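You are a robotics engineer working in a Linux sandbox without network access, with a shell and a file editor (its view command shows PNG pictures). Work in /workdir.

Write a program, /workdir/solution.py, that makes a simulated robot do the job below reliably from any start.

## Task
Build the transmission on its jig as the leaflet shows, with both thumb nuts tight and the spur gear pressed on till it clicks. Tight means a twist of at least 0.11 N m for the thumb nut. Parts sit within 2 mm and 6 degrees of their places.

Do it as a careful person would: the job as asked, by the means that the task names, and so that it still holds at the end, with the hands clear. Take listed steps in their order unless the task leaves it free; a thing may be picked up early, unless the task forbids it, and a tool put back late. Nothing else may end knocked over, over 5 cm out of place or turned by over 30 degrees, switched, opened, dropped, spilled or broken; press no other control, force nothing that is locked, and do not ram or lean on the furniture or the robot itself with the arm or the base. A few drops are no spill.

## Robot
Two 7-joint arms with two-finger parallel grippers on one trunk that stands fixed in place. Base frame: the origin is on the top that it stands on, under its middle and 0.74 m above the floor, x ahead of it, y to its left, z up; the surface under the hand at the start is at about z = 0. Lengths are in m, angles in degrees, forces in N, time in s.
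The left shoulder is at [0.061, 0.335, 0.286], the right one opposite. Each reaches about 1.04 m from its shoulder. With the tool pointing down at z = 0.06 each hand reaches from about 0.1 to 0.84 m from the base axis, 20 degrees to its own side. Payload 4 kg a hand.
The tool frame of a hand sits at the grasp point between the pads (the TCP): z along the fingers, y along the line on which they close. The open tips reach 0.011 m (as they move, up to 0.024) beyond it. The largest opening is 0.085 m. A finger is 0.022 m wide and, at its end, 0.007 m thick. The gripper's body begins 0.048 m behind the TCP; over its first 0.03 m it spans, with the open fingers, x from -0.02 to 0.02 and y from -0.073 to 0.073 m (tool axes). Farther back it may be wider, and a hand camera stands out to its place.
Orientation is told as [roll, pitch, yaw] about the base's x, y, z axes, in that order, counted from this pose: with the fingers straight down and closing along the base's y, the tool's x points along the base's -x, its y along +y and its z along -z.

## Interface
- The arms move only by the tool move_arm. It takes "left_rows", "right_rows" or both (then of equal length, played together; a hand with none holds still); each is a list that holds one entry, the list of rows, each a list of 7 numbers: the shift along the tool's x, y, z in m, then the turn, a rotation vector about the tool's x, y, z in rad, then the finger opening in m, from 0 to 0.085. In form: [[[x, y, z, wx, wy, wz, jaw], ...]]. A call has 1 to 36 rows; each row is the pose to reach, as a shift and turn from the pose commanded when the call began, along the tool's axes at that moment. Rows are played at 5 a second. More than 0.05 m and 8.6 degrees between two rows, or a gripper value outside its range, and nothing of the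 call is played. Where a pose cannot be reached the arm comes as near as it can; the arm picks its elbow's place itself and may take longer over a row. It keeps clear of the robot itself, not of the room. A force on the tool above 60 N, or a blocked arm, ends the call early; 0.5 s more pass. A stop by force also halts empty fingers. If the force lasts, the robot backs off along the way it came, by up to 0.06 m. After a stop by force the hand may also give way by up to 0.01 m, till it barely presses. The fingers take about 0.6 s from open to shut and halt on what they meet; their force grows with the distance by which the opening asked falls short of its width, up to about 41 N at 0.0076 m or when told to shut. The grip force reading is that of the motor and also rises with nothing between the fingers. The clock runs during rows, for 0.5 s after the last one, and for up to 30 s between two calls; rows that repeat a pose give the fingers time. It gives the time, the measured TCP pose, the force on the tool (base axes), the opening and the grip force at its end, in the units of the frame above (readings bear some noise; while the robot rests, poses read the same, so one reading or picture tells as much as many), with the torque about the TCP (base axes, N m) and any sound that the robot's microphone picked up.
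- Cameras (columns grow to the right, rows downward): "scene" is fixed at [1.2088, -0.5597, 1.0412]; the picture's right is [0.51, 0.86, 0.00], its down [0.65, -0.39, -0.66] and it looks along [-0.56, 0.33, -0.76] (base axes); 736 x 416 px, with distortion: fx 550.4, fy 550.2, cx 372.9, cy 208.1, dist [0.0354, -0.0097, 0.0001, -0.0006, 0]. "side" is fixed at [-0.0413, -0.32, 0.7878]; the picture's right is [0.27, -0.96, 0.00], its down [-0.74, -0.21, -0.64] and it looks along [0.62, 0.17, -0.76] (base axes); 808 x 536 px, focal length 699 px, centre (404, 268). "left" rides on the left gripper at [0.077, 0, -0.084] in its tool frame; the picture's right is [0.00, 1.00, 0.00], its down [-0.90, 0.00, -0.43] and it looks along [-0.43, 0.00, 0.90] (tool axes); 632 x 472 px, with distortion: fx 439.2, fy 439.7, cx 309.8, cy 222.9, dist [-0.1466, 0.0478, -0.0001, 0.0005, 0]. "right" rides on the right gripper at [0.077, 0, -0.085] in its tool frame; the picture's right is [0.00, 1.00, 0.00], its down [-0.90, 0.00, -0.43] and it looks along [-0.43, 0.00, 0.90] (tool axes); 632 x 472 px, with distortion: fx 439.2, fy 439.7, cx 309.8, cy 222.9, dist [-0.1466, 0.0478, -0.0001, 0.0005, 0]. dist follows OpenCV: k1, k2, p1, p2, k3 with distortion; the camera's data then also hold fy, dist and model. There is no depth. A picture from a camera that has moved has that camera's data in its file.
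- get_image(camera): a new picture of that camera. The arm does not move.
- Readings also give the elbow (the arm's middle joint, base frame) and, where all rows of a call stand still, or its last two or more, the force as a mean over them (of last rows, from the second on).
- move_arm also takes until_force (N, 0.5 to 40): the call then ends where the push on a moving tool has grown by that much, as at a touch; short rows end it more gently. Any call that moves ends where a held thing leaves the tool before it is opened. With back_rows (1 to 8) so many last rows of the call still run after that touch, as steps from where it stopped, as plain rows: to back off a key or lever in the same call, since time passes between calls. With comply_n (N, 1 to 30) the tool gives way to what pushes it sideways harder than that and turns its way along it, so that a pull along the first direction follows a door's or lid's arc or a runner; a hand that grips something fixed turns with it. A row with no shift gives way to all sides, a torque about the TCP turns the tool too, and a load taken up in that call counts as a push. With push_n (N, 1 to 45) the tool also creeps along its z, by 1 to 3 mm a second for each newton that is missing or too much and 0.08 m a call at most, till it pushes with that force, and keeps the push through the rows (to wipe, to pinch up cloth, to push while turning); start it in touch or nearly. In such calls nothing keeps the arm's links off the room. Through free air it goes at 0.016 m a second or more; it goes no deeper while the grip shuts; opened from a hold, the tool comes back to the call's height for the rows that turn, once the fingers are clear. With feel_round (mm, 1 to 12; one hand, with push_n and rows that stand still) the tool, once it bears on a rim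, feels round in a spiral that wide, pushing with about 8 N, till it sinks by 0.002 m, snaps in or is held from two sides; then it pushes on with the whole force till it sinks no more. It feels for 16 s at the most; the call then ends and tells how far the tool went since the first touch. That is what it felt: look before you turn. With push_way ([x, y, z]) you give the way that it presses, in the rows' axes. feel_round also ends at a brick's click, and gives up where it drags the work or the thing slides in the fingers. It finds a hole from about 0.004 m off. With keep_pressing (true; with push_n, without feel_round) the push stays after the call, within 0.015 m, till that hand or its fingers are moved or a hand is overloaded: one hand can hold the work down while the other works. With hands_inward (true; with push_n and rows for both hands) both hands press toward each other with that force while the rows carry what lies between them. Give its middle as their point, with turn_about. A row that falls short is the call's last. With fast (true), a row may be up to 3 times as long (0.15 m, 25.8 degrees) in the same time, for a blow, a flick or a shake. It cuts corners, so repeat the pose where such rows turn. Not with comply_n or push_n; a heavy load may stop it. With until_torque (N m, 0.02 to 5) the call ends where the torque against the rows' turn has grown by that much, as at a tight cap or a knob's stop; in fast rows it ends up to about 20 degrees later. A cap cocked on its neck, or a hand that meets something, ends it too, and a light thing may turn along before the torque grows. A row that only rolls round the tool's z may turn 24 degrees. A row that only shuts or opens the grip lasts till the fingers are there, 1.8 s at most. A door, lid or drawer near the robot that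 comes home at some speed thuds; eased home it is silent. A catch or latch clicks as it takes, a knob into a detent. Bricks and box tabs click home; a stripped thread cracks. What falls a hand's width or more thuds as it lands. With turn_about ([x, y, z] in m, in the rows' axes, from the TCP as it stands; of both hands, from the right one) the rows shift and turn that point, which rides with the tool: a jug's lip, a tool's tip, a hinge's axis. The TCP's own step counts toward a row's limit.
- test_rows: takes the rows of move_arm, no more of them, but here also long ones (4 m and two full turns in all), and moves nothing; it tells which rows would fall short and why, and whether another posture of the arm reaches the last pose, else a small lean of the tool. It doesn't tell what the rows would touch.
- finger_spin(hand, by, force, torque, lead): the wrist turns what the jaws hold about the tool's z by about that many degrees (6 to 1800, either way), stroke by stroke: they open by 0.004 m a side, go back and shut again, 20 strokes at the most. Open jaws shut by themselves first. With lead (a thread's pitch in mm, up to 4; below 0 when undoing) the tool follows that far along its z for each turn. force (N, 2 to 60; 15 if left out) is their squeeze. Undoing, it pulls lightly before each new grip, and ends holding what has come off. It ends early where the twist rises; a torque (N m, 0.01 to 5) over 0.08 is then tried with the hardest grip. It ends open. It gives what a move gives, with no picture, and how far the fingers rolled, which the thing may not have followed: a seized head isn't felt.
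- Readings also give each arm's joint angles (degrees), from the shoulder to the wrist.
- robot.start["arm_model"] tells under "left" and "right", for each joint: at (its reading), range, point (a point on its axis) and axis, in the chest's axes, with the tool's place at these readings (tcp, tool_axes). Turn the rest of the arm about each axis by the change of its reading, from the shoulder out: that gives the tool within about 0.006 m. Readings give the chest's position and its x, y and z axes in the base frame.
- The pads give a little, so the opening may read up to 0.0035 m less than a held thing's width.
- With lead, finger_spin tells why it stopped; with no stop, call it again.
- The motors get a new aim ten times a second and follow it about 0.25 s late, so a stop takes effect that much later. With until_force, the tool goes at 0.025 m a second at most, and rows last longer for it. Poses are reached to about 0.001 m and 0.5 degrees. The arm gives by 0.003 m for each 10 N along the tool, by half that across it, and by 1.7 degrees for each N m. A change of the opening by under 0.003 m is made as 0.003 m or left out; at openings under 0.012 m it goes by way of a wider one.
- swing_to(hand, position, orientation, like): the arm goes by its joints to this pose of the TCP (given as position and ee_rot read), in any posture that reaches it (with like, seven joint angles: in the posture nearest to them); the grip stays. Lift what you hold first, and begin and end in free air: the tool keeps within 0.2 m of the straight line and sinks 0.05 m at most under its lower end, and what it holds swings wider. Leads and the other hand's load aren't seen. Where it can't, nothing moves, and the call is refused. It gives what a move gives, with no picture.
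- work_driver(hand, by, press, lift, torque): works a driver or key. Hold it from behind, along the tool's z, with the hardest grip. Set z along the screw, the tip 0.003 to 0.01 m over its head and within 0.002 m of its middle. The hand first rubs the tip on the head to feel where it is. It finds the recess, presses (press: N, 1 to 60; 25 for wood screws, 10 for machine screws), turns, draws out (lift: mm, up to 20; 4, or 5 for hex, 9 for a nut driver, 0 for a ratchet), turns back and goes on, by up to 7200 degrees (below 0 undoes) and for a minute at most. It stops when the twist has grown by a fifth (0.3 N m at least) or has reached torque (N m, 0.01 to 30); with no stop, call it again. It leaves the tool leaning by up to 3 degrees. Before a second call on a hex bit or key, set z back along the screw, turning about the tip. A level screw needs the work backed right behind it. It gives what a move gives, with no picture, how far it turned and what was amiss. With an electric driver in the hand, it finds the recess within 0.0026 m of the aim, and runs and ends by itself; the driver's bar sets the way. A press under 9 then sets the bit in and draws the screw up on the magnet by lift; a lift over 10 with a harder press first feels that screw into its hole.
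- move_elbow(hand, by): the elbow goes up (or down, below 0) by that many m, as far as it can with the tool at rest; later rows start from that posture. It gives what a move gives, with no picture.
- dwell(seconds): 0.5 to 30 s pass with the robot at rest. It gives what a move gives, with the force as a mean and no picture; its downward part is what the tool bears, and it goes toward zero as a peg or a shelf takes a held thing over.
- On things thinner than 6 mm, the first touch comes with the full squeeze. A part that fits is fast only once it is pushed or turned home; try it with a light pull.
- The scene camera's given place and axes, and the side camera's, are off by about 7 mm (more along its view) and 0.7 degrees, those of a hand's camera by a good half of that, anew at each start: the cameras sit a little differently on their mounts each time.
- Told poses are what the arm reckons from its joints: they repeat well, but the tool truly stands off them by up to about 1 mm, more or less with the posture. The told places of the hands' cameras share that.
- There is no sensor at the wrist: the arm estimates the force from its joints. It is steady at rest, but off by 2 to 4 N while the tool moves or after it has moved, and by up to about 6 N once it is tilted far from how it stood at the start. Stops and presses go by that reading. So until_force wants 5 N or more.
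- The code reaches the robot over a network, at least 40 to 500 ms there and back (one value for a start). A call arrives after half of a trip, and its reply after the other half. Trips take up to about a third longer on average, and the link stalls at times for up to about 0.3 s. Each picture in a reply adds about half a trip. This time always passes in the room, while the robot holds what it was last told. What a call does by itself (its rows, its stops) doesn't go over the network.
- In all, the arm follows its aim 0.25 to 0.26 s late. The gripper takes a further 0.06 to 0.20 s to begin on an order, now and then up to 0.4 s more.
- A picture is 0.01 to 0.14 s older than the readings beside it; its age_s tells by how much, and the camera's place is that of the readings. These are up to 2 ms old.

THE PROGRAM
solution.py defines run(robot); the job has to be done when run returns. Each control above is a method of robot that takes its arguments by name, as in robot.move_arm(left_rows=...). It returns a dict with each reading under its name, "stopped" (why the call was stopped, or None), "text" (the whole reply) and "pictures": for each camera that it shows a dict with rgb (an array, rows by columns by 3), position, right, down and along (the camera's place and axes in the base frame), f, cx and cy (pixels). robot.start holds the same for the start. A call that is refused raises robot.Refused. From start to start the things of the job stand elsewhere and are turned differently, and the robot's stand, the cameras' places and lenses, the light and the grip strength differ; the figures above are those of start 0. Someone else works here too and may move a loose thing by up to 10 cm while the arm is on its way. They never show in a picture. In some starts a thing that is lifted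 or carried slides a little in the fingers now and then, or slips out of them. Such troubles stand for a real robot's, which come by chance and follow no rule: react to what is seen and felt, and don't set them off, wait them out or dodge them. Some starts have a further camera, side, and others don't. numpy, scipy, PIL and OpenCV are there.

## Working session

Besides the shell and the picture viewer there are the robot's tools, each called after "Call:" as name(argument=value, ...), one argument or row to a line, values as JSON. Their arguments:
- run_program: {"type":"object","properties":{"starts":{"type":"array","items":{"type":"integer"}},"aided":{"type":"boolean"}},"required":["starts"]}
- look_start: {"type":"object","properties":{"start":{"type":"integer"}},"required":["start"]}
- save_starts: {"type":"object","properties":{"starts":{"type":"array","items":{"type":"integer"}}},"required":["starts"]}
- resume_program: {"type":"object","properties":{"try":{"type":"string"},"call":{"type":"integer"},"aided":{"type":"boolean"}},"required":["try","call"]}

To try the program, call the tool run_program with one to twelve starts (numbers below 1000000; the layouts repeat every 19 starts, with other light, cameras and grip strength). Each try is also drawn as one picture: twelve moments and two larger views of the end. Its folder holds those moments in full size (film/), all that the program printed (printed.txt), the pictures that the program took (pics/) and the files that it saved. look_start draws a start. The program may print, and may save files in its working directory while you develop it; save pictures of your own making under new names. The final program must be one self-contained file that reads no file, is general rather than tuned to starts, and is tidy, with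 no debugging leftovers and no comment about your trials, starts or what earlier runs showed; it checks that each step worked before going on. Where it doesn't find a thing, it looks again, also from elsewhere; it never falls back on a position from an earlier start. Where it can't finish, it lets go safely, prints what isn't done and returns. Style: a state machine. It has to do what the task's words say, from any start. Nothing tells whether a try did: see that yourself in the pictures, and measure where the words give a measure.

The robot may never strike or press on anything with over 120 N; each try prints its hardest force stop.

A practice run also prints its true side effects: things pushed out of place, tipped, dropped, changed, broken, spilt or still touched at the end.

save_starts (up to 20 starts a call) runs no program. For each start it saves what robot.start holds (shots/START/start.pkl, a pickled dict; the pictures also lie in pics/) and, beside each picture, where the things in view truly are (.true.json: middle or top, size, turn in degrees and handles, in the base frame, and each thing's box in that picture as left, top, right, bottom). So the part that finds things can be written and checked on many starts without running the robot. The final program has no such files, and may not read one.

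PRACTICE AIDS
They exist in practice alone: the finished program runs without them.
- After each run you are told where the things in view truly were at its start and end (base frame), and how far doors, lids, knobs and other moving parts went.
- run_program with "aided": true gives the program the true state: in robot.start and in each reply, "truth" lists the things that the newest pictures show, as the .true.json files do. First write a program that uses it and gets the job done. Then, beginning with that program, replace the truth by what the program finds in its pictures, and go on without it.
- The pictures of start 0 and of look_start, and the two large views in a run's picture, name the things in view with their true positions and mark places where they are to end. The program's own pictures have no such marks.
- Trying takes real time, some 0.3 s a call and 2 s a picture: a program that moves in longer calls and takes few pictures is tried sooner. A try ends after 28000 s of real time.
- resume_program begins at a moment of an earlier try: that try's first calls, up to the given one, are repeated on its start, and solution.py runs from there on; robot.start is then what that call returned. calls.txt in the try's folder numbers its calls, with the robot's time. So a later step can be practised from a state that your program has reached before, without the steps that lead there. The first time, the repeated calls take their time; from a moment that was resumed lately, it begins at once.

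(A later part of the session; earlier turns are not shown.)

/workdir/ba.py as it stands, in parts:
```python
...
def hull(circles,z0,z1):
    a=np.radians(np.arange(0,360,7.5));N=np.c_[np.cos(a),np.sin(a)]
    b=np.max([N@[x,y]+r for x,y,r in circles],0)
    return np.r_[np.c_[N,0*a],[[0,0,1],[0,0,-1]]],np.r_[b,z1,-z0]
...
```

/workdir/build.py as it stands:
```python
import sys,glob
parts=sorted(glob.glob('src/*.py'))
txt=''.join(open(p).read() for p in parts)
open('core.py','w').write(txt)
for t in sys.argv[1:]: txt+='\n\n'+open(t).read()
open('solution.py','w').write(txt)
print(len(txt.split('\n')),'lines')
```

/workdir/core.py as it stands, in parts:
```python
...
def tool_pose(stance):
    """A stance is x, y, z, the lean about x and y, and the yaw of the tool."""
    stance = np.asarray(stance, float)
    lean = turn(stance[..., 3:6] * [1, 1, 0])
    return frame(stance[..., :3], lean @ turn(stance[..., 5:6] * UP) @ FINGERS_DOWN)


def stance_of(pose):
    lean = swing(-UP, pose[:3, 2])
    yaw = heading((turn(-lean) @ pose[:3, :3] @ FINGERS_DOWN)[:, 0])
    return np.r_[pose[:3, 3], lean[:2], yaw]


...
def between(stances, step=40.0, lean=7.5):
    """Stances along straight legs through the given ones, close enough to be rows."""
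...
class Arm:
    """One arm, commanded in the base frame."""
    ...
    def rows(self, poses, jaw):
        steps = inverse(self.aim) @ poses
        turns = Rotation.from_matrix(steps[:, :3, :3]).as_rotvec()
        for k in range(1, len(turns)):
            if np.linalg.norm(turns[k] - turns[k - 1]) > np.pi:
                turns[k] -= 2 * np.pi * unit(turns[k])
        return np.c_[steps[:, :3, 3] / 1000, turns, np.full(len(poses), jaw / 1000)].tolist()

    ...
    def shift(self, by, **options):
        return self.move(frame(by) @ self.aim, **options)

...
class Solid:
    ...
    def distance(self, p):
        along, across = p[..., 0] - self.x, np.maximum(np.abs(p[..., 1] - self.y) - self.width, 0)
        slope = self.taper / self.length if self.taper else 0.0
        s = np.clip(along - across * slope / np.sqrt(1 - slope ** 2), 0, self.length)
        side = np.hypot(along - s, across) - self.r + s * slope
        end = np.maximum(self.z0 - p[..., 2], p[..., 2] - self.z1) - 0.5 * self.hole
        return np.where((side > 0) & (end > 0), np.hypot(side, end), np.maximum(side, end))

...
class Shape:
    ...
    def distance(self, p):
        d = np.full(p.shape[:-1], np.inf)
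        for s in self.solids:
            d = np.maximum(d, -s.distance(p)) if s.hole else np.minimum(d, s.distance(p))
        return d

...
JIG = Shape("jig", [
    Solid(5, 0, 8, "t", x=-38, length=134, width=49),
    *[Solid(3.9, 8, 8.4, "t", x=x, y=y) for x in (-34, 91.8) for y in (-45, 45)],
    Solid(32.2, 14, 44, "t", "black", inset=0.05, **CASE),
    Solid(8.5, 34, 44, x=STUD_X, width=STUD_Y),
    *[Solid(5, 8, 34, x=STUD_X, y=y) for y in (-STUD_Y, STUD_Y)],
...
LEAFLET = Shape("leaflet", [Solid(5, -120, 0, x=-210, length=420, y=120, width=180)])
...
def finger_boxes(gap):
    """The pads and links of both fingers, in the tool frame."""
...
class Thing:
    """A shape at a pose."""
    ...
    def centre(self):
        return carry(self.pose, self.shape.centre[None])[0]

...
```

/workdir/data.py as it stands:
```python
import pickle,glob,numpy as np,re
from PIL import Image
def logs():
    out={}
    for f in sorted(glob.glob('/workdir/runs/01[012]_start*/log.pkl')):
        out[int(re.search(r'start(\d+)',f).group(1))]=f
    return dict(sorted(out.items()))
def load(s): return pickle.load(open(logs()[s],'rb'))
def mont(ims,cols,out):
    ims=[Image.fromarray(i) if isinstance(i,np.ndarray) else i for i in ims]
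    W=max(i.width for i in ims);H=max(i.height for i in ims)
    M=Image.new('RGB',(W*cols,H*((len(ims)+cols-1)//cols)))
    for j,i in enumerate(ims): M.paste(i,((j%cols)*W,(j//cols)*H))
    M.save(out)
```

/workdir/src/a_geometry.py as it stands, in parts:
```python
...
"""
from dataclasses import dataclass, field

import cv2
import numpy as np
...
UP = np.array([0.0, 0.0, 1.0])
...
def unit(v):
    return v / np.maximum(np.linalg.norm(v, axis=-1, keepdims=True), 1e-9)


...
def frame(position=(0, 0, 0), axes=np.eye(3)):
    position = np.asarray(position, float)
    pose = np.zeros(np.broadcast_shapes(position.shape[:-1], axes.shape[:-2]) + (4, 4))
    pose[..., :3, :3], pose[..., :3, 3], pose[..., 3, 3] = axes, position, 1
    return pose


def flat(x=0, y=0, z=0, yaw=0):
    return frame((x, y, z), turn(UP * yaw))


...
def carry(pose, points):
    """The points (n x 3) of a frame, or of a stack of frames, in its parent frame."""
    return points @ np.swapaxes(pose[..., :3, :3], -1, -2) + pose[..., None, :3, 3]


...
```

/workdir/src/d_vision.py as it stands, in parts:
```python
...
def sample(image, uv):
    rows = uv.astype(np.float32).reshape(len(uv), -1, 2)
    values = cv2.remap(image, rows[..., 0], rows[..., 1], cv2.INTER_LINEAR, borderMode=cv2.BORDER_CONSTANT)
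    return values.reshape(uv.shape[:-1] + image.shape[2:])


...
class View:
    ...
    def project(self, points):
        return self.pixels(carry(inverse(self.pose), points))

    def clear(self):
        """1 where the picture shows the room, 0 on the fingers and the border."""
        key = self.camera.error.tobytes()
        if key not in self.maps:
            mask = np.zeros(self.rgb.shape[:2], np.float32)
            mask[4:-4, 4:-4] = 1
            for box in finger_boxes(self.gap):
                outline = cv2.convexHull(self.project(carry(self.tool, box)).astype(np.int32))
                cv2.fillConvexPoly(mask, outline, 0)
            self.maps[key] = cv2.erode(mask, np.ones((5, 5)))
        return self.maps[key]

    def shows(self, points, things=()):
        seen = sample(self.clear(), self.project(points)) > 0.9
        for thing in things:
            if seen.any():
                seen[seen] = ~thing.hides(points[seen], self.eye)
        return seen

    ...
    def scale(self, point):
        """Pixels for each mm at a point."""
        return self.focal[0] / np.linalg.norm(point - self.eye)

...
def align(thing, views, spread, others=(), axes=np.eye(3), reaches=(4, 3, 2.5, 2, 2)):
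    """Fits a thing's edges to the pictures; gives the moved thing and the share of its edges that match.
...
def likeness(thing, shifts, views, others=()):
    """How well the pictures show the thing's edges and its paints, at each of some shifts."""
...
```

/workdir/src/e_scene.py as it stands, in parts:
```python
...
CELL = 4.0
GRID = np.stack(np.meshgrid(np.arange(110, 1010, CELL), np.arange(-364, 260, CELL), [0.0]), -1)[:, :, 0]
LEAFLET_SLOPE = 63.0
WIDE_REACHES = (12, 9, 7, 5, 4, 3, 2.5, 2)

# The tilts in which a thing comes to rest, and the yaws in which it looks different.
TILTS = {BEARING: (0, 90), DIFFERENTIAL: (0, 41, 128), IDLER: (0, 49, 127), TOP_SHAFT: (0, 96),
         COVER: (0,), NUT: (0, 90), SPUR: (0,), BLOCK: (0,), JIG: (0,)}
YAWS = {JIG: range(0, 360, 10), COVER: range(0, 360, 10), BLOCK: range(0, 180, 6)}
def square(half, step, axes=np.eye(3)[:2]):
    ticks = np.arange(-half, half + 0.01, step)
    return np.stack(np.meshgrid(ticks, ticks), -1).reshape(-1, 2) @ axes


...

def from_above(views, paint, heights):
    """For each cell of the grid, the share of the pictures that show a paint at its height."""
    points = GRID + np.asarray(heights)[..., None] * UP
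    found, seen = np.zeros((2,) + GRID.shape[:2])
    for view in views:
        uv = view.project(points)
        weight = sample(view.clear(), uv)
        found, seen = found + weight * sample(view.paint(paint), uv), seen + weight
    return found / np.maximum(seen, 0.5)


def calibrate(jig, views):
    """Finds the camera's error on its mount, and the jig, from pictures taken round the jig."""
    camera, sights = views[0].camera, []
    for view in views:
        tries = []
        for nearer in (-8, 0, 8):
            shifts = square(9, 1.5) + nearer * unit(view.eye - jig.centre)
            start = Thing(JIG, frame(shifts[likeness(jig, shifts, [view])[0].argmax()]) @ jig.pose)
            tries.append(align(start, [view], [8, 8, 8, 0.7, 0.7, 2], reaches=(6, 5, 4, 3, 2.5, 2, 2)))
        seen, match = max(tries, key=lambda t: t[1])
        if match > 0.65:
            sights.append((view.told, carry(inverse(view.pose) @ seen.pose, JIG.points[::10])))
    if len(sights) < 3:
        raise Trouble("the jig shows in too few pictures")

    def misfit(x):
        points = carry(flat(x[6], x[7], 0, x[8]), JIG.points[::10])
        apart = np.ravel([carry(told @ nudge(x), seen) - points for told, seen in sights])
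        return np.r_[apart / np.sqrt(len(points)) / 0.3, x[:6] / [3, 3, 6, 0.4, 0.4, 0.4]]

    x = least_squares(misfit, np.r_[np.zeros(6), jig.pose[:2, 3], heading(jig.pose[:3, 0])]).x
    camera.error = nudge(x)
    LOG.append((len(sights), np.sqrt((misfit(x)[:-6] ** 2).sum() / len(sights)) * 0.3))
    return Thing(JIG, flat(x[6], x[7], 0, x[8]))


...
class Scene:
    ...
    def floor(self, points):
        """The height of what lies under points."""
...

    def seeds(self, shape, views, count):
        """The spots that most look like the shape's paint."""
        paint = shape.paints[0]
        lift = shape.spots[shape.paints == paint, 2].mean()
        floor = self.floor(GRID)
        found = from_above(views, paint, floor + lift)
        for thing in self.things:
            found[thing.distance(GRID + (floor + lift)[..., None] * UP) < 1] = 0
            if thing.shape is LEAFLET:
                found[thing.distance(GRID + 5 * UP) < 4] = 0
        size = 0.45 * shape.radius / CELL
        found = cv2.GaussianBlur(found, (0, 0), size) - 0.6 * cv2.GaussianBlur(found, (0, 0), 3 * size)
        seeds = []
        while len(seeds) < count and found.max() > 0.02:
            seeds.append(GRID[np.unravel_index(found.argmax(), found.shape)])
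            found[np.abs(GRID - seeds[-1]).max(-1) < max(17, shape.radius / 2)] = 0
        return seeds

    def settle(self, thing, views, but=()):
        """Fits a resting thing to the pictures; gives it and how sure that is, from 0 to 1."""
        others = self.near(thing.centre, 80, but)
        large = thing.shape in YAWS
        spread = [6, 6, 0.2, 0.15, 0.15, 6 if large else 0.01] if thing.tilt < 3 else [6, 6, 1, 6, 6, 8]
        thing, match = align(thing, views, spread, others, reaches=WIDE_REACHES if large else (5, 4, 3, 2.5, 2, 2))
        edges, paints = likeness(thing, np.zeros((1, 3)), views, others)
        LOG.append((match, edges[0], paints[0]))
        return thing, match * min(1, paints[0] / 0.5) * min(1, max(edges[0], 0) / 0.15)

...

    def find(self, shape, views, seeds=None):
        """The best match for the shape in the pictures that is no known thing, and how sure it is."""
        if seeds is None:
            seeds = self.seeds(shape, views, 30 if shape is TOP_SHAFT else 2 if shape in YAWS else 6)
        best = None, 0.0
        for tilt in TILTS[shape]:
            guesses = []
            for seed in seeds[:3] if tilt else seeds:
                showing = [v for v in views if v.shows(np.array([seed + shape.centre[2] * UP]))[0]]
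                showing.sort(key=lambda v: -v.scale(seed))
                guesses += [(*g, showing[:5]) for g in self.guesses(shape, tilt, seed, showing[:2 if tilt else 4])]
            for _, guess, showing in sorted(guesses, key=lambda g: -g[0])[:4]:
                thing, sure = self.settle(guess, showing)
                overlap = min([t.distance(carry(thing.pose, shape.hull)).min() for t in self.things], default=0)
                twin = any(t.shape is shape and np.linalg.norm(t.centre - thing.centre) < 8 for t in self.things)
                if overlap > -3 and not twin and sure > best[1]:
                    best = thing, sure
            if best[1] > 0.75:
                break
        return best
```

```bash
cd /workdir
python3 - <<'E'
import re
p='src/e_scene.py';s=open(p).read()
s=s.replace('''def from_above(views, paint, heights):
    """For each cell of the grid, the share of the pictures that show a paint at its height."""
    points = GRID + np.asarray(heights)[..., None] * UP
    found, seen = np.zeros((2,) + GRID.shape[:2])
    for view in views:
        uv = view.project(points)
        weight = sample(view.clear(), uv)
''','''def from_above(views, paint, heights, known=()):
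    """For each cell of the grid, the share of the pictures that show a paint at its height."""
    points = GRID + np.asarray(heights)[..., None] * UP
    found, seen = np.zeros((2,) + GRID.shape[:2])
    for view in views:
        uv = view.project(points)
        hulls = [carry(thing.pose, thing.shape.hull) for thing in known]
        weight = sample(view.without(view.clear(), [hull[hull[:, 2] > -2] for hull in hulls]), uv)
''')
s=s.replace('''        tries = []
        for nearer in (-8, 0, 8):
            shifts = square(9, 1.5) + nearer * unit(view.eye - jig.centre)
            start = Thing(JIG, frame(shifts[likeness(jig, shifts, [view])[0].argmax()]) @ jig.pose)
            tries.append(align(start, [view], [8, 8, 8, 0.7, 0.7, 2], reaches=(6, 5, 4, 3, 2.5, 2, 2)))
        seen, match = max(tries, key=lambda t: t[1])
''','''        starts = []
        for nearer, yaw in product((-8, 0, 8), (-6, -3, 0, 3, 6)):
            start = Thing(JIG, frame(nearer * unit(view.eye - jig.centre)) @ jig.pose @ flat(yaw=yaw))
            shifts = square(18, 1.5)
            scores = likeness(start, shifts, [view])[0]
            starts.append((scores.max(), Thing(JIG, frame(shifts[scores.argmax()]) @ start.pose)))
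        tries = [align(start, [view], [8, 8, 8, 0.7, 0.7, 2], reaches=(6, 5, 4, 3, 2.5, 2, 2))
                 for _, start in sorted(starts, key=lambda s: -s[0])[:3]]
        seen, match = max(tries, key=lambda t: t[1])
''')
a=s.index('    def seeds(self');b=s.index('    def settle(')
s=s[:a]+'''    def seeds(self, shape, views, known):
        """The spots that most look like the shape's paint, leaving out what shows the known things."""
        paint = shape.paints[0]
        lift = shape.spots[shape.paints == paint, 2].mean()
        found = from_above(views, paint, self.floor(GRID) + lift, known)
        size = 0.45 * shape.radius / CELL
        found = cv2.GaussianBlur(found, (0, 0), size) - 0.6 * cv2.GaussianBlur(found, (0, 0), 3 * size)
        seeds = []
        while len(seeds) < (2 if shape in YAWS else 8) and found.max() > 0.02:
            seeds.append(GRID[np.unravel_index(found.argmax(), found.shape)])
            found[np.abs(GRID - seeds[-1]).max(-1) < max(17, shape.radius / 2)] = 0
        return seeds

'''+s[b:]
a=s.index('    def find(self')
s=s[:a]+'''    def find_at(self, shape, views, seeds):
        """The best match for the shape round the seeds that is no known thing, and how sure it is."""
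        best = None, 0.0
        for tilt in TILTS[shape]:
            guesses = []
            for seed in seeds[:3] if tilt else seeds:
                showing = [v for v in views if v.shows(np.array([seed + shape.centre[2] * UP]))[0]]
                showing.sort(key=lambda v: -v.scale(seed))
                guesses += [(*g, showing[:5]) for g in self.guesses(shape, tilt, seed, showing[:2 if tilt else 4])]
            for _, guess, showing in sorted(guesses, key=lambda g: -g[0])[:4]:
                thing, sure = self.settle(guess, showing)
                sure *= 1 - tilt / 800
                overlap = min([t.distance(carry(thing.pose, shape.hull)).min() for t in self.things], default=0)
                twin = any(t.shape is shape and np.linalg.norm(t.centre - thing.centre) < 8 for t in self.things)
                if overlap > -3 and not twin and sure > best[1]:
                    best = thing, sure
            if best[1] > 0.75:
                break
        return best

    def find(self, shape, views):
        """Looks for the shape on the bare table, then beside the known things, then on them."""
        spots = GRID[::5, ::5].reshape(-1, 3)
        best = None, 0.0
        for seeds in (self.seeds(shape, views, self.things),
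                      self.seeds(shape, views, [t for t in self.things if t.shape is LEAFLET]),
                      [] if shape in YAWS else list(spots[self.floor(spots) > 0])):
            if best[1] < SURE:
                best = max(best, self.find_at(shape, views, seeds), key=lambda found: found[1])
        return best
'''
s=s.replace('LEAFLET_SLOPE = 63.0\n','LEAFLET_SLOPE = 63.0\nSURE = 0.55\n')
open(p,'w').write(s)
p='src/d_vision.py';s=open(p).read()
s=s.replace('''            for box in finger_boxes(self.gap):
                outline = cv2.convexHull(self.project(carry(self.tool, box)).astype(np.int32))
                cv2.fillConvexPoly(mask, outline, 0)
            self.maps[key] = cv2.erode(mask, np.ones((5, 5)))
''','''            self.maps[key] = self.without(mask, [carry(self.tool, box) for box in finger_boxes(self.gap)])
''')
s=s.replace('''    def clear(self):''','''    def without(self, mask, bodies):
        """The mask with 0 where the bodies, each a set of points, show."""
        mask = mask.copy()
        for points in bodies:
            cv2.fillConvexPoly(mask, cv2.convexHull(self.project(points).astype(np.int32)), 0)
        return cv2.erode(mask, np.ones((5, 5)))

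    def clear(self):''')
open(p,'w').write(s)
p='src/a_geometry.py';s=open(p).read()
s=s.replace('from dataclasses import dataclass, field\n','from dataclasses import dataclass\nfrom itertools import product\n')
open(p,'w').write(s)
E
python3 build.py && timeout 570 python3 t_find.py
```

```text
788 lines
0: jig0 [506.56 -67.79] 0.54 [513.47 -69.64] -0.25 n,rms [5.   0.34] cam [-1.59  3.76 -3.19] t10.2 leaf [  1.13 -95.47] -0
    gear  0.90 0.6 cover 0.96 1.9 spur  0.95 0.9 diffe 0.88 0.7(t41) idler 0.78 0.5 thumb 0.95 1.0 thumb 0.95 0.6 beari 0.97 0.5 beari 0.91 1.0 top s 0.82 1.3 t19
1: jig0 [518.69 -72.78] 0.84 [515.37 -71.68] -0.00 n,rms [5.   0.56] cam [ 1.29 -1.6  -4.66] t6.7 leaf [  6.13 -98.13] 0
    gear  0.94 2.9!! cover 0.93 2.1 spur  0.95 2.4 diffe 0.80 2.2 idler 0.86 2.0 thumb 0.90 2.5!! thumb 0.87 2.0 beari 0.94 2.9!! beari 0.85 2.4 top s 0.84 2.5!! t16
2: jig0 [512.59 -75.08] 0.89 [512.76 -70.74] 0.02 n,rms [5.   0.28] cam [2.87 0.75 0.24] t6.8 leaf [ -1.04 -96.21] 0
    gear  0.98 1.2 cover 0.91 1.7 spur  1.00 2.6!! diffe 0.80 1.6 idler 0.77 1.1 thumb 0.91 1.7 thumb 0.88 1.9 beari 0.96 1.7 beari 0.96 1.8 top s 0.68 0.9 t19
3: jig0 [564.35 -71.4 ] 0.82 [563.57 -70.2 ] -0.29 n,rms [5.   0.29] cam [ 0.74 -2.77  1.12] t7.8 leaf [  4.4  -94.73] 0
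    gear  0.81 0.3 cover 0.79 1.7 spur  0.79 1.0 diffe 0.75 1.2 idler 0.74 0.9 thumb 0.77 0.9 thumb 0.76 1.2 beari 0.97 0.7 beari 0.96 0.5 top s 0.74 1.4 t19
4: jig0 [513.05 -74.57] 0.57 [513.21 -69.47] 0.13 n,rms [5.   0.59] cam [ 4.86 -0.75 -7.79] t7.1 leaf [  1.57 -93.85] 1
    gear  0.92 1.2 cover 0.94 1.9 spur  1.00 1.2 diffe 0.81 1.0(t41) idler 0.87 1.2 thumb 0.96 1.4 thumb 0.96 1.2 beari 0.97 1.4 beari 0.97 1.3 top s 0.78 0.7 t18
5: jig0 [509.99 -66.95] 0.65 [514.28 -69.5 ] -0.52 n,rms [5.   0.53] cam [-3.11  3.26 -2.04] t6.8 leaf [  5.35 -94.28] 0
    gear  0.57 1.1 cover 0.69 1.2 spur  0.91 1.5 diffe 0.90 1.8 idler 0.69 1.4 thumb 0.73 0.5 thumb 0.70 1.1 beari 0.93 1.3 beari 0.84 0.8 top s 0.66 1.5 t18
6: jig0 [513.71 -74.11] 0.72 [513.79 -68.89] -0.13 n,rms [5.  0.5] cam [ 4.1  -0.43 -0.71] t6.9 leaf [  7.72 -95.47] 1
    gear  0.97 0.9 cover 0.83 1.9 spur  0.96 1.4 diffe 0.86 1.1(t42) idler 0.77 2.2 thumb 0.93 1.4 thumb 0.91 1.5 beari 0.96 1.7 beari 0.82 1.5 top s 0.79 1.1 t16
7: jig0 [515.37 -74.27] 0.90 [514.43 -71.54] -0.27 n,rms [5.  0.5] cam [ 2.24 -2.32  0.33] t6.8 leaf [  6.53 -97.  ] 0
    gear  0.80 1.9 cover 0.86 2.9!! spur  0.95 1.6 diffe 0.77 1.2 idler 0.73 0.8 thumb 0.92 2.0 thumb 0.88 1.3 beari 0.88 2.2 beari 0.85 2.2 top s 0.67 1.6 t18
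8: jig0 [516.48 -68.06] 0.87 [513.64 -70.41] 0.09 n,rms [5.   0.27] cam [-0.75 -1.51  2.33] t7.0 leaf [  0.51 -96.55] -0
    gear  0.94 1.3 cover 0.88 1.1 spur  0.98 1.2 diffe 0.77 0.9 idler 0.74 0.6(t49) thumb 0.99 1.1 thumb 0.94 0.6 beari 0.90 0.5 beari 0.82 0.6 top s 0.79 1.1 t17
9: jig0 [514.02 -70.61] 0.87 [515.05 -70.22] -0.08 n,rms [5.   0.43] cam [ 1.13  0.81 -1.6 ] t7.2 leaf [  4.82 -94.41] 0
    gear  0.92 1.6 cover 0.89 1.5 spur  0.97 1.9 diffe 0.90 0.7 idler 0.73 1.2 thumb 0.95 1.1 thumb 0.89 1.3 beari 0.93 1.3 beari 0.92 2.0 top s 0.81 1.2 t17
10: jig0 [512.06 -73.67] 0.50 [514.71 -70.37] -0.08 n,rms [5.   0.36] cam [0.11 0.65 9.46] t10.4 leaf [  4. -98.] 0
    gear  0.97 1.1 cover 0.91 1.1 spur  0.69 1.0 diffe 0.86 0.6 idler 0.77 1.3 thumb 0.89 1.4 thumb 0.89 1.3 beari 0.94 1.5 beari 0.92 1.0 top s 0.80 0.7 t19
11: jig0 [461.94 -73.92] 0.44 [465.62 -70.69] -0.05 n,rms [5.   0.39] cam [  1.61   1.98 -11.02] t10.7 leaf [  8.14 -96.61] 1
    gear  0.96 2.0 cover 0.92 2.1 spur  0.98 2.0 diffe 0.86 2.2 idler 0.83 1.4 thumb 0.97 1.7 thumb 0.91 1.8 beari 0.98 1.5 beari 0.91 1.6 top s 0.81 1.8 t21
12: jig0 [514.69 -67.97] 0.42 [513.67 -70.33] -0.20 n,rms [5.   0.49] cam [-1.98 -0.53  8.85] t10.8 leaf [  0.37 -97.77] 0
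    gear  0.99 1.1 cover 0.89 1.7 spur  0.96 1.0 diffe 0.96 0.4 idler 0.77 0.5 thumb 0.97 1.3 thumb 0.84 0.8 beari 0.97 0.7 beari 0.95 1.0 top s 0.76 1.0 t21
13: jig0 [509.82 -77.63] 0.86 [514.65 -70.13] 0.06 n,rms [5.   0.36] cam [6.46 2.28 2.36] t8.0 leaf [  5.41 -96.3 ] 0
    gear  0.96 0.7 cover 0.85 1.3 spur  0.86 1.0 diffe 0.77 0.7 idler 0.77 1.3 thumb 0.89 1.1 thumb 0.79 1.3 beari 0.95 1.1 beari 0.94 0.7 top s 0.74 0.5 t21
14: jig0 [513.99 -69.38] 0.53 [513.52 -69.13] -0.16 n,rms [5.   0.31] cam [-0.65 -0.28 -6.82] t11.9 leaf [  1.72 -95.22] 0
    gear  0.97 1.0 cover 0.93 1.7 spur  0.96 1.9 diffe 0.82 1.6 idler 0.75 1.1 thumb 0.92 1.1 thumb 0.84 0.8 beari 0.95 1.8 beari 0.92 0.7 top s 0.76 0.9 t21
```

```bash
cd /workdir && timeout 570 python3 t_find.py 15 16 17 18 2>&1 | grep -v jig0
```

```text
    gear  0.96 2.0 cover 0.85 2.6!! spur  0.96 2.3 diffe 0.81 2.2 idler 0.83 1.1 thumb 0.78 2.7!! thumb 0.73 2.5 beari 0.92 1.6 beari 0.91 1.5 top s 0.82 1.5 t15
    gear  0.97 1.6 cover 0.91 1.3 spur  0.96 1.3 diffe 0.90 1.1 idler 0.85 1.0 thumb 0.93 1.6 thumb 0.92 1.9 beari 0.96 1.6 beari 0.96 1.2 top s 0.85 0.8 t16
    gear  0.89 1.0 cover 0.89 2.0 spur  0.84 1.3 diffe 0.82 0.4 idler 0.69 1.6(t51) thumb 0.92 0.9 thumb 0.78 1.8 beari 0.93 1.3 beari 0.90 1.4 top s 0.81 1.4 t18
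    gear  0.96 0.9 cover 0.93 1.3 spur  0.95 1.1 diffe 0.90 0.3 idler 0.80 0.7 thumb 0.91 1.0 thumb 0.88 1.1 beari 0.94 0.7 beari 0.88 0.7 top s 0.79 1.0 t16
```

```bash
cd /workdir && grep -h "finger_spin" runs/00[678]_*/solution.py | cut -c1-260; grep -h -i "twist\|rolled" runs/00[678]_*/printed.txt | cut -c1-420 | sort | uniq | head -12; python3 - <<'E'
import data
ims=[]
for s in (5,14):
    log,T=data.load(s);ims.append(log[0]['pic']['rgb'])
from PIL import Image
ims.append(Image.open('shots/2/pics/000_scene.png').convert('RGB'));ims.append(Image.open('shots/1/pics/000_scene.png').convert('RGB'))
data.mont(ims,2,'v/a.png')
E
```

```text
            A.last=robot.finger_spin(hand='right',by=1500,force=15,torque=0.15,lead=0.8);say('spin');A.p,A.R=A.meas();A.jaw=A.last['right_finger_gap']
            A.last=robot.finger_spin(hand='right',by=1500,force=15,torque=0.15,lead=0.8);say('spin');A.p,A.R=A.meas();A.jaw=A.last['right_finger_gap']
        A.last=robot.finger_spin(hand='right',by=90,force=15,torque=tq,lead=1.5);say(f'spin{tq}');truth('thumb nut')
spin 103.2 [0.5239, -0.0379, 0.12] [0.0, -0.8, 0.5] [0.1, -0.05, 0.1] 0.0 ['fingers rolled: 0.0', 'strokes: 0', 'stopped: the jaws are shut, and hold nothing']
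spin 105.3 [0.5239, -0.0379, 0.12] [0.0, -0.8, 0.4] [0.11, -0.06, 0.11] 0.0 ['fingers rolled: 0.0', 'strokes: 0', 'stopped: the jaws are shut, and hold nothing']
spin 107.4 [0.5239, -0.0379, 0.12] [0.0, -0.7, 0.5] [0.1, -0.07, 0.12] 0.0 ['fingers rolled: 0.0', 'strokes: 0', 'stopped: the jaws are shut, and hold nothing']
spin 109.6 [0.5239, -0.0379, 0.12] [0.0, -0.8, 0.4] [0.1, -0.06, 0.12] 0.0 ['fingers rolled: 0.0', 'strokes: 0', 'stopped: the jaws are shut, and hold nothing']
spin 147.5 [0.5461, -0.1098, 0.0937] [1.1, 1.3, 0.5] [-0.11, 0.04, 0.01] 0.0 ['fingers rolled: 280.0', 'strokes: 2', 'stopped: the grip shut on nothing']
spin 149.7 [0.5461, -0.1098, 0.0937] [1.1, 1.3, 0.6] [-0.11, 0.03, 0.02] 0.0 ['fingers rolled: 0.0', 'strokes: 0', 'stopped: the jaws are shut, and hold nothing']
spin 151.8 [0.5461, -0.1098, 0.0937] [1.0, 1.2, 0.6] [-0.1, 0.03, 0.02] 0.0 ['fingers rolled: 0.0', 'strokes: 0', 'stopped: the jaws are shut, and hold nothing']
spin 153.9 [0.5461, -0.1099, 0.0937] [1.1, 1.2, 0.6] [-0.1, 0.04, 0.02] 0.0 ['fingers rolled: 0.0', 'strokes: 0', 'stopped: the jaws are shut, and hold nothing']
spin 187.8 [0.5446, -0.033, 0.0888] [1.0, -0.1, 0.2] [0.15, 0.18, 0.11] 0.0284 [  50   51   37   77  -32   63 -139] ['fingers rolled: 1030.0', 'strokes: 6']
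spin 258.3 [0.5455, -0.0326, 0.0866] [-0.5, 1.0, -0.4] [-0.06, -0.15, 0.05] 0.0284 [  52   52   40   78  -36   64 -167] ['fingers rolled: 930.0', 'strokes: 6']
spin 292.9 [0.5451, -0.0329, 0.0862] [-0.2, 0.1, 0.5] [0.06, -0.09, -0.04] 0.0284 [ 32  47   2  77  -3  56 -36] ['fingers rolled: 193.0', 'strokes: 4', 'stopped: the twist at the wrist rose to the torque asked for']
spin 380.1 [0.5442, -0.1085, 0.0927] [0.7, 1.6, 1.4] [-0.16, 0.02, 0.14] 0.0284 [  50   49   46   87  -38   61 -165] ['fingers rolled: 890.0', 'strokes: 6']
```

View /workdir/v/a.png

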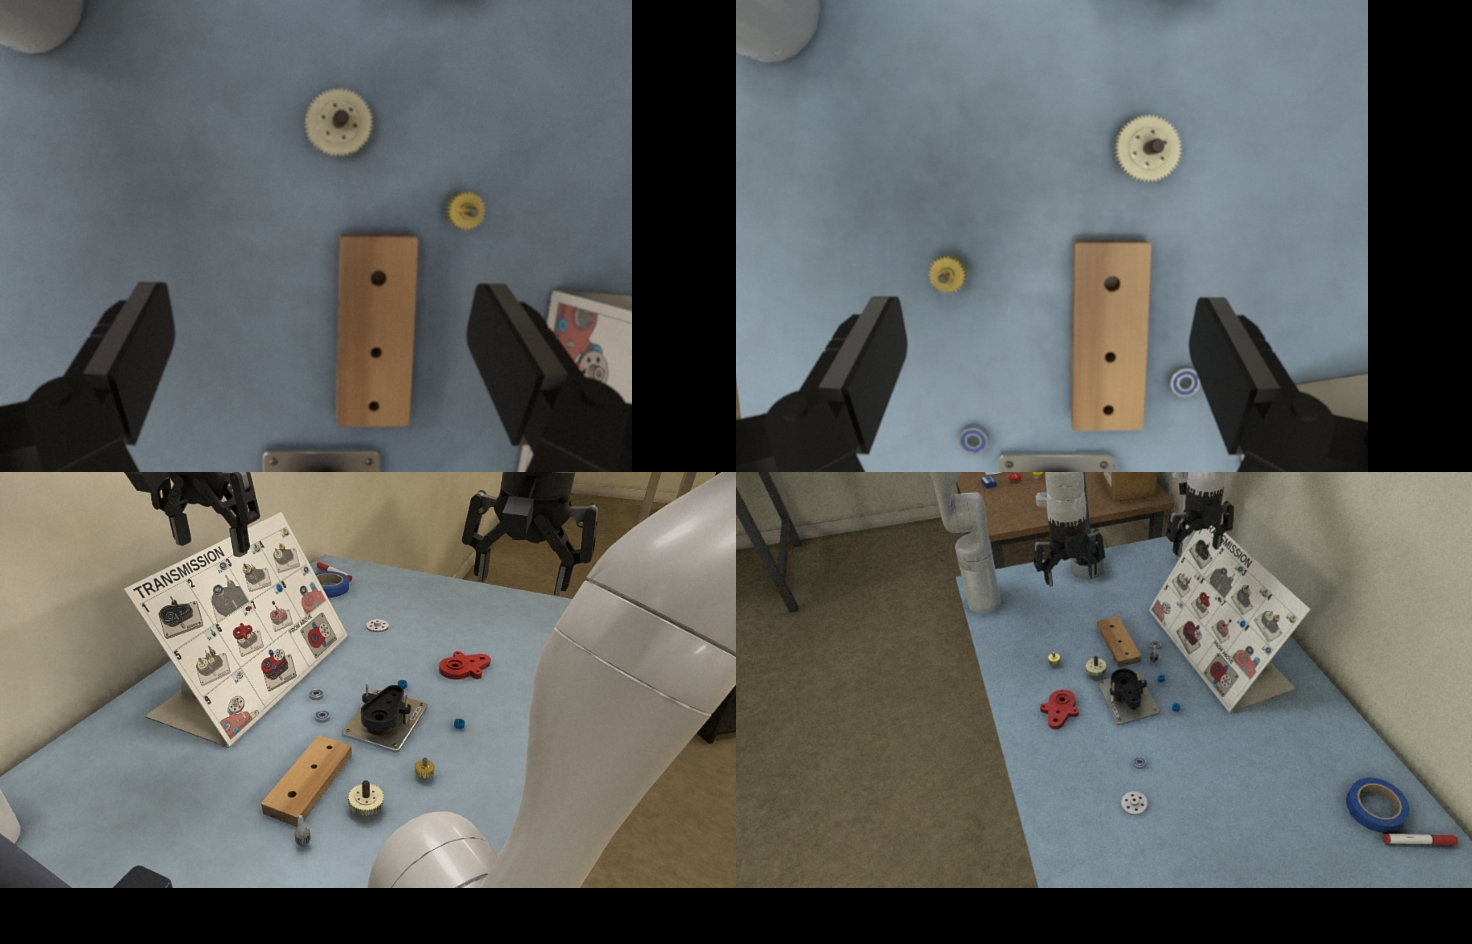

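```bash
cd /workdir && cat > dev/t_rows.py <<'E'
def run(robot):
    A=Arm(robot,'right')
    s=stance_of(A.aim)
    for goal in ([500,-100,150,0,0,-300],[950,-100,50,0,0,0],[200,-218,60,0,0,-100],[150,-30,60,0,0,0]):
        P=tool_pose(between([s,np.array(goal,float)],120,25))
        try:
            r=robot.test_rows(right_rows=[A.rows(P,40)])
            print(len(P),{k:v for k,v in r.items() if not k.startswith(('left_','right_','pictures','chest'))})
        except robot.Refused as e: print('refused',e)
    A.shift([0,0,10]);print(list(A.reply.keys()))
E
python3 build.py dev/t_rows.py
```

```text
800 lines
```

Call:
run_program(
  starts=[0],
  aided=true,
)

```text
start 0: the program ran to its end; ended at 3 s after 5 calls; force stops 0; side effects: none; picture: runs/013_start0/film.png
truly, at the start (base frame, m): differential gear middle [0.257, -0.115, 0.025], turned 147.0 degrees; idler gear middle [0.556, -0.009, 0.02], turned 81.0 degrees; top shaft middle [0.456, -0.184, 0.03], turned 122.0 degrees; large ball bearing middle [0.394, -0.229, 0.004], turned -127.0 degrees; large ball bearing middle [0.502, 0.031, 0.004], turned -173.0 degrees; gear cover middle [0.683, -0.243, 0.01], turned -118.0 degrees; thumb nut middle [0.536, -0.234, 0.007], turned -145.0 degrees; thumb nut middle [0.569, 0.051, 0.007], turned -69.0 degrees; spur gear middle [0.755, -0.041, 0.008], turned -138.0 degrees; leaflet middle [0.561, 0.236, 0.133], turned -6.0 degrees; gear block middle [0.341, -0.025, 0.011], turned 25.0 degrees
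truly, at the end (base frame, m): differential gear middle [0.257, -0.115, 0.025], turned 147.0 degrees; idler gear middle [0.556, -0.009, 0.02], turned 81.0 degrees; top shaft middle [0.456, -0.184, 0.03], turned 122.0 degrees; large ball bearing middle [0.394, -0.229, 0.004], turned -127.0 degrees; large ball bearing middle [0.502, 0.031, 0.004], turned -173.0 degrees; gear cover middle [0.683, -0.243, 0.01], turned -118.0 degrees; thumb nut middle [0.536, -0.234, 0.007], turned -145.0 degrees; thumb nut middle [0.569, 0.051, 0.007], turned -69.0 degrees; spur gear middle [0.755, -0.041, 0.008], turned -138.0 degrees; leaflet middle [0.561, 0.236, 0.133], turned -6.0 degrees; gear block middle [0.341, -0.025, 0.011], turned 25.0 degrees
 'spur gear', 'centre': [0.755, -0.041, 0.008], 'size': [0.054, 0.054, 0.015], 'yaw': -138.0, 'tilt': 0, 'foot_top_z': [0.0, 0.015]}, {'name': 'leaflet', 'centre': [0.561, 0.236, 0.133], 'size': [0.42, 0.193, 0.265], 'yaw': -6.0, 'tilt': 0, 'foot_top_z': [0.0, 0.265]}, {'name': 'gear block', 'centre': [0.341, -0.025, 0.011], 'size': [0.17, 0.064, 0.022], 'yaw': 25.0, 'tilt': 0, 'foot_top_z': [0.0, 0.022]}]}
4 {'stopped': None, 'text': 'every row is in reach', 'every row is in reach': '', 'truth': [{'name': 'differential gear', 'centre': [0.257, -0.115, 0.025], 'size': [0.051, 0.051, 0.058], 'yaw': 147.0, 'tilt': 41, 'foot_top_z': [-0.016, 0.066]}, {'name': 'idler gear', 'centre': [0.556, -0.009, 0.02], 'size': [0.029, 0.029, 0.04], 'yaw': 81.0, 'tilt': 0, 'foot_top_z': [0.0, 0.04]}, {'name': 'top shaft', 'centre': [0.456, -0.184, 0.03], 'size': [0.019, 0.019, 0.059], 'yaw': 122.0, 'tilt': 0, 'foot_top_z': [0.0, 0.059]}, {'name': 'large ball bearing', 'centre': [0.394, -0.229, 0.004], 'size': [0.028, 0.028, 0.008], 'yaw': -127.0, 'tilt':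 0, 'foot_top_z': [0.0, 0.008]}, {'name': 'large ball bearing', 'centre': [0.502, 0.031, 0.004], 'size': [0.028, 0.028, 0.008], 'yaw': -173.0, 'tilt': 0, 'foot_top_z': [0.0, 0.008]}, {'name': 'gear cover', 'centre': [0.683, -0.243, 0.01], 'size': [0.116, 0.093, 0.019], 'yaw': -118.0, 'tilt': 0, 'foot_top_z': [0.0, 0.019]}, {'name': 'thumb nut', 'centre': [0.536, -0.234, 0.007], 'size': [0.019, 0.019, 0.013], 'yaw': -145.0, 'tilt': 0, 'foot_top_z': [0.0, 0.013]}, {'name': 'thumb nut', 'centre': [0.569, 0.051, 0.007], 'size': [0.019, 0.019, 0.013], 'yaw': -69.0, 'tilt': 0, 'foot_top_z': [0.0, 0.013]}, {'name': 'spur gear', 'centre': [0.755, -0.041, 0.008], 'size': [0.054, 0.054, 0.015], 'yaw': -138.0, 'tilt': 0, 'foot_top_z': [0.0, 0.015]}, {'name': 'leaflet', 'centre': [0.561, 0.236, 0.133], 'size': [0.42, 0.193, 0.265], 'yaw': -6.0, 'tilt': 0, 'foot_top_z': [0.0, 0.265]}, {'name': 'gear block', 'centre': [0.341, -0.025, 0.011], 'size': [0.17, 0.064, 0.022], 'yaw': 25.0, 'tilt': 0, 'foot_top_z': [0.0, 0.022]}]}
['stopped', 'text', 'time_s', 'left_position', 'left_ee_rot', 'left_ft_force', 'left_torque', 'left_finger_gap', 'left_gripper_force', 'left_joint angles', 'left_elbow', 'right_position', 'right_ee_rot', 'right_ft_force', 'right_torque', 'right_finger_gap', 'right_gripper_force', 'right_joint angles', 'right_elbow', "right joints allow a turn about the tool's z of", 'chest position', 'chest axes', 'truth', 'pictures']
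```

```bash
cd /workdir && sed "s/'truth.*//" runs/013_start0/printed.txt | cut -c1-700
```

```text
12 {'stopped': None, 'text': 'every row is in reach', 'every row is in reach': '', 
5 {'stopped': None, 'text': 'right hand would fall short: row 4, 5 (row 4: joint 4 at its end (1 is at the shoulder); short by 0.111 m and 0.0 degrees; no clear posture reaches the last pose from here)', 'right hand would fall short': 'row 4, 5 (row 4: joint 4 at its end (1 is at the shoulder); short by 0.111 m and 0.0 degrees; no clear posture reaches the last pose from here)', 
4 {'stopped': None, 'text': 'right hand would fall short: row 4 (row 4: joint 4 at its end (1 is at the shoulder); short by 0.049 m and 13.0 degrees; no clear posture reaches the last pose from here; it does with the tool turned by [3.0, 15.0, 0.0] degrees about the base axes)', 'right hand would fall short': 'row 4 (row 4: joint 4 at its end (1 is at the shoulder); short by 0.049 m and 13.0 degrees; no clear posture reaches the last pose from here; it does with the tool turned by [3.0, 15.0, 0.0] degrees about the base axes)', 
4 {'stopped': None, 'text': 'every row is in reach', 'every row is in reach': '', 
['stopped', 'text', 'time_s', 'left_position', 'left_ee_rot', 'left_ft_force', 'left_torque', 'left_finger_gap', 'left_gripper_force', 'left_joint angles', 'left_elbow', 'right_position', 'right_ee_rot', 'right_ft_force', 'right_torque', 'right_finger_gap', 'right_gripper_force', 'right_joint angles', 'right_elbow', "right joints allow a turn about the tool's z of", 'chest position', 'chest axes', 
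```

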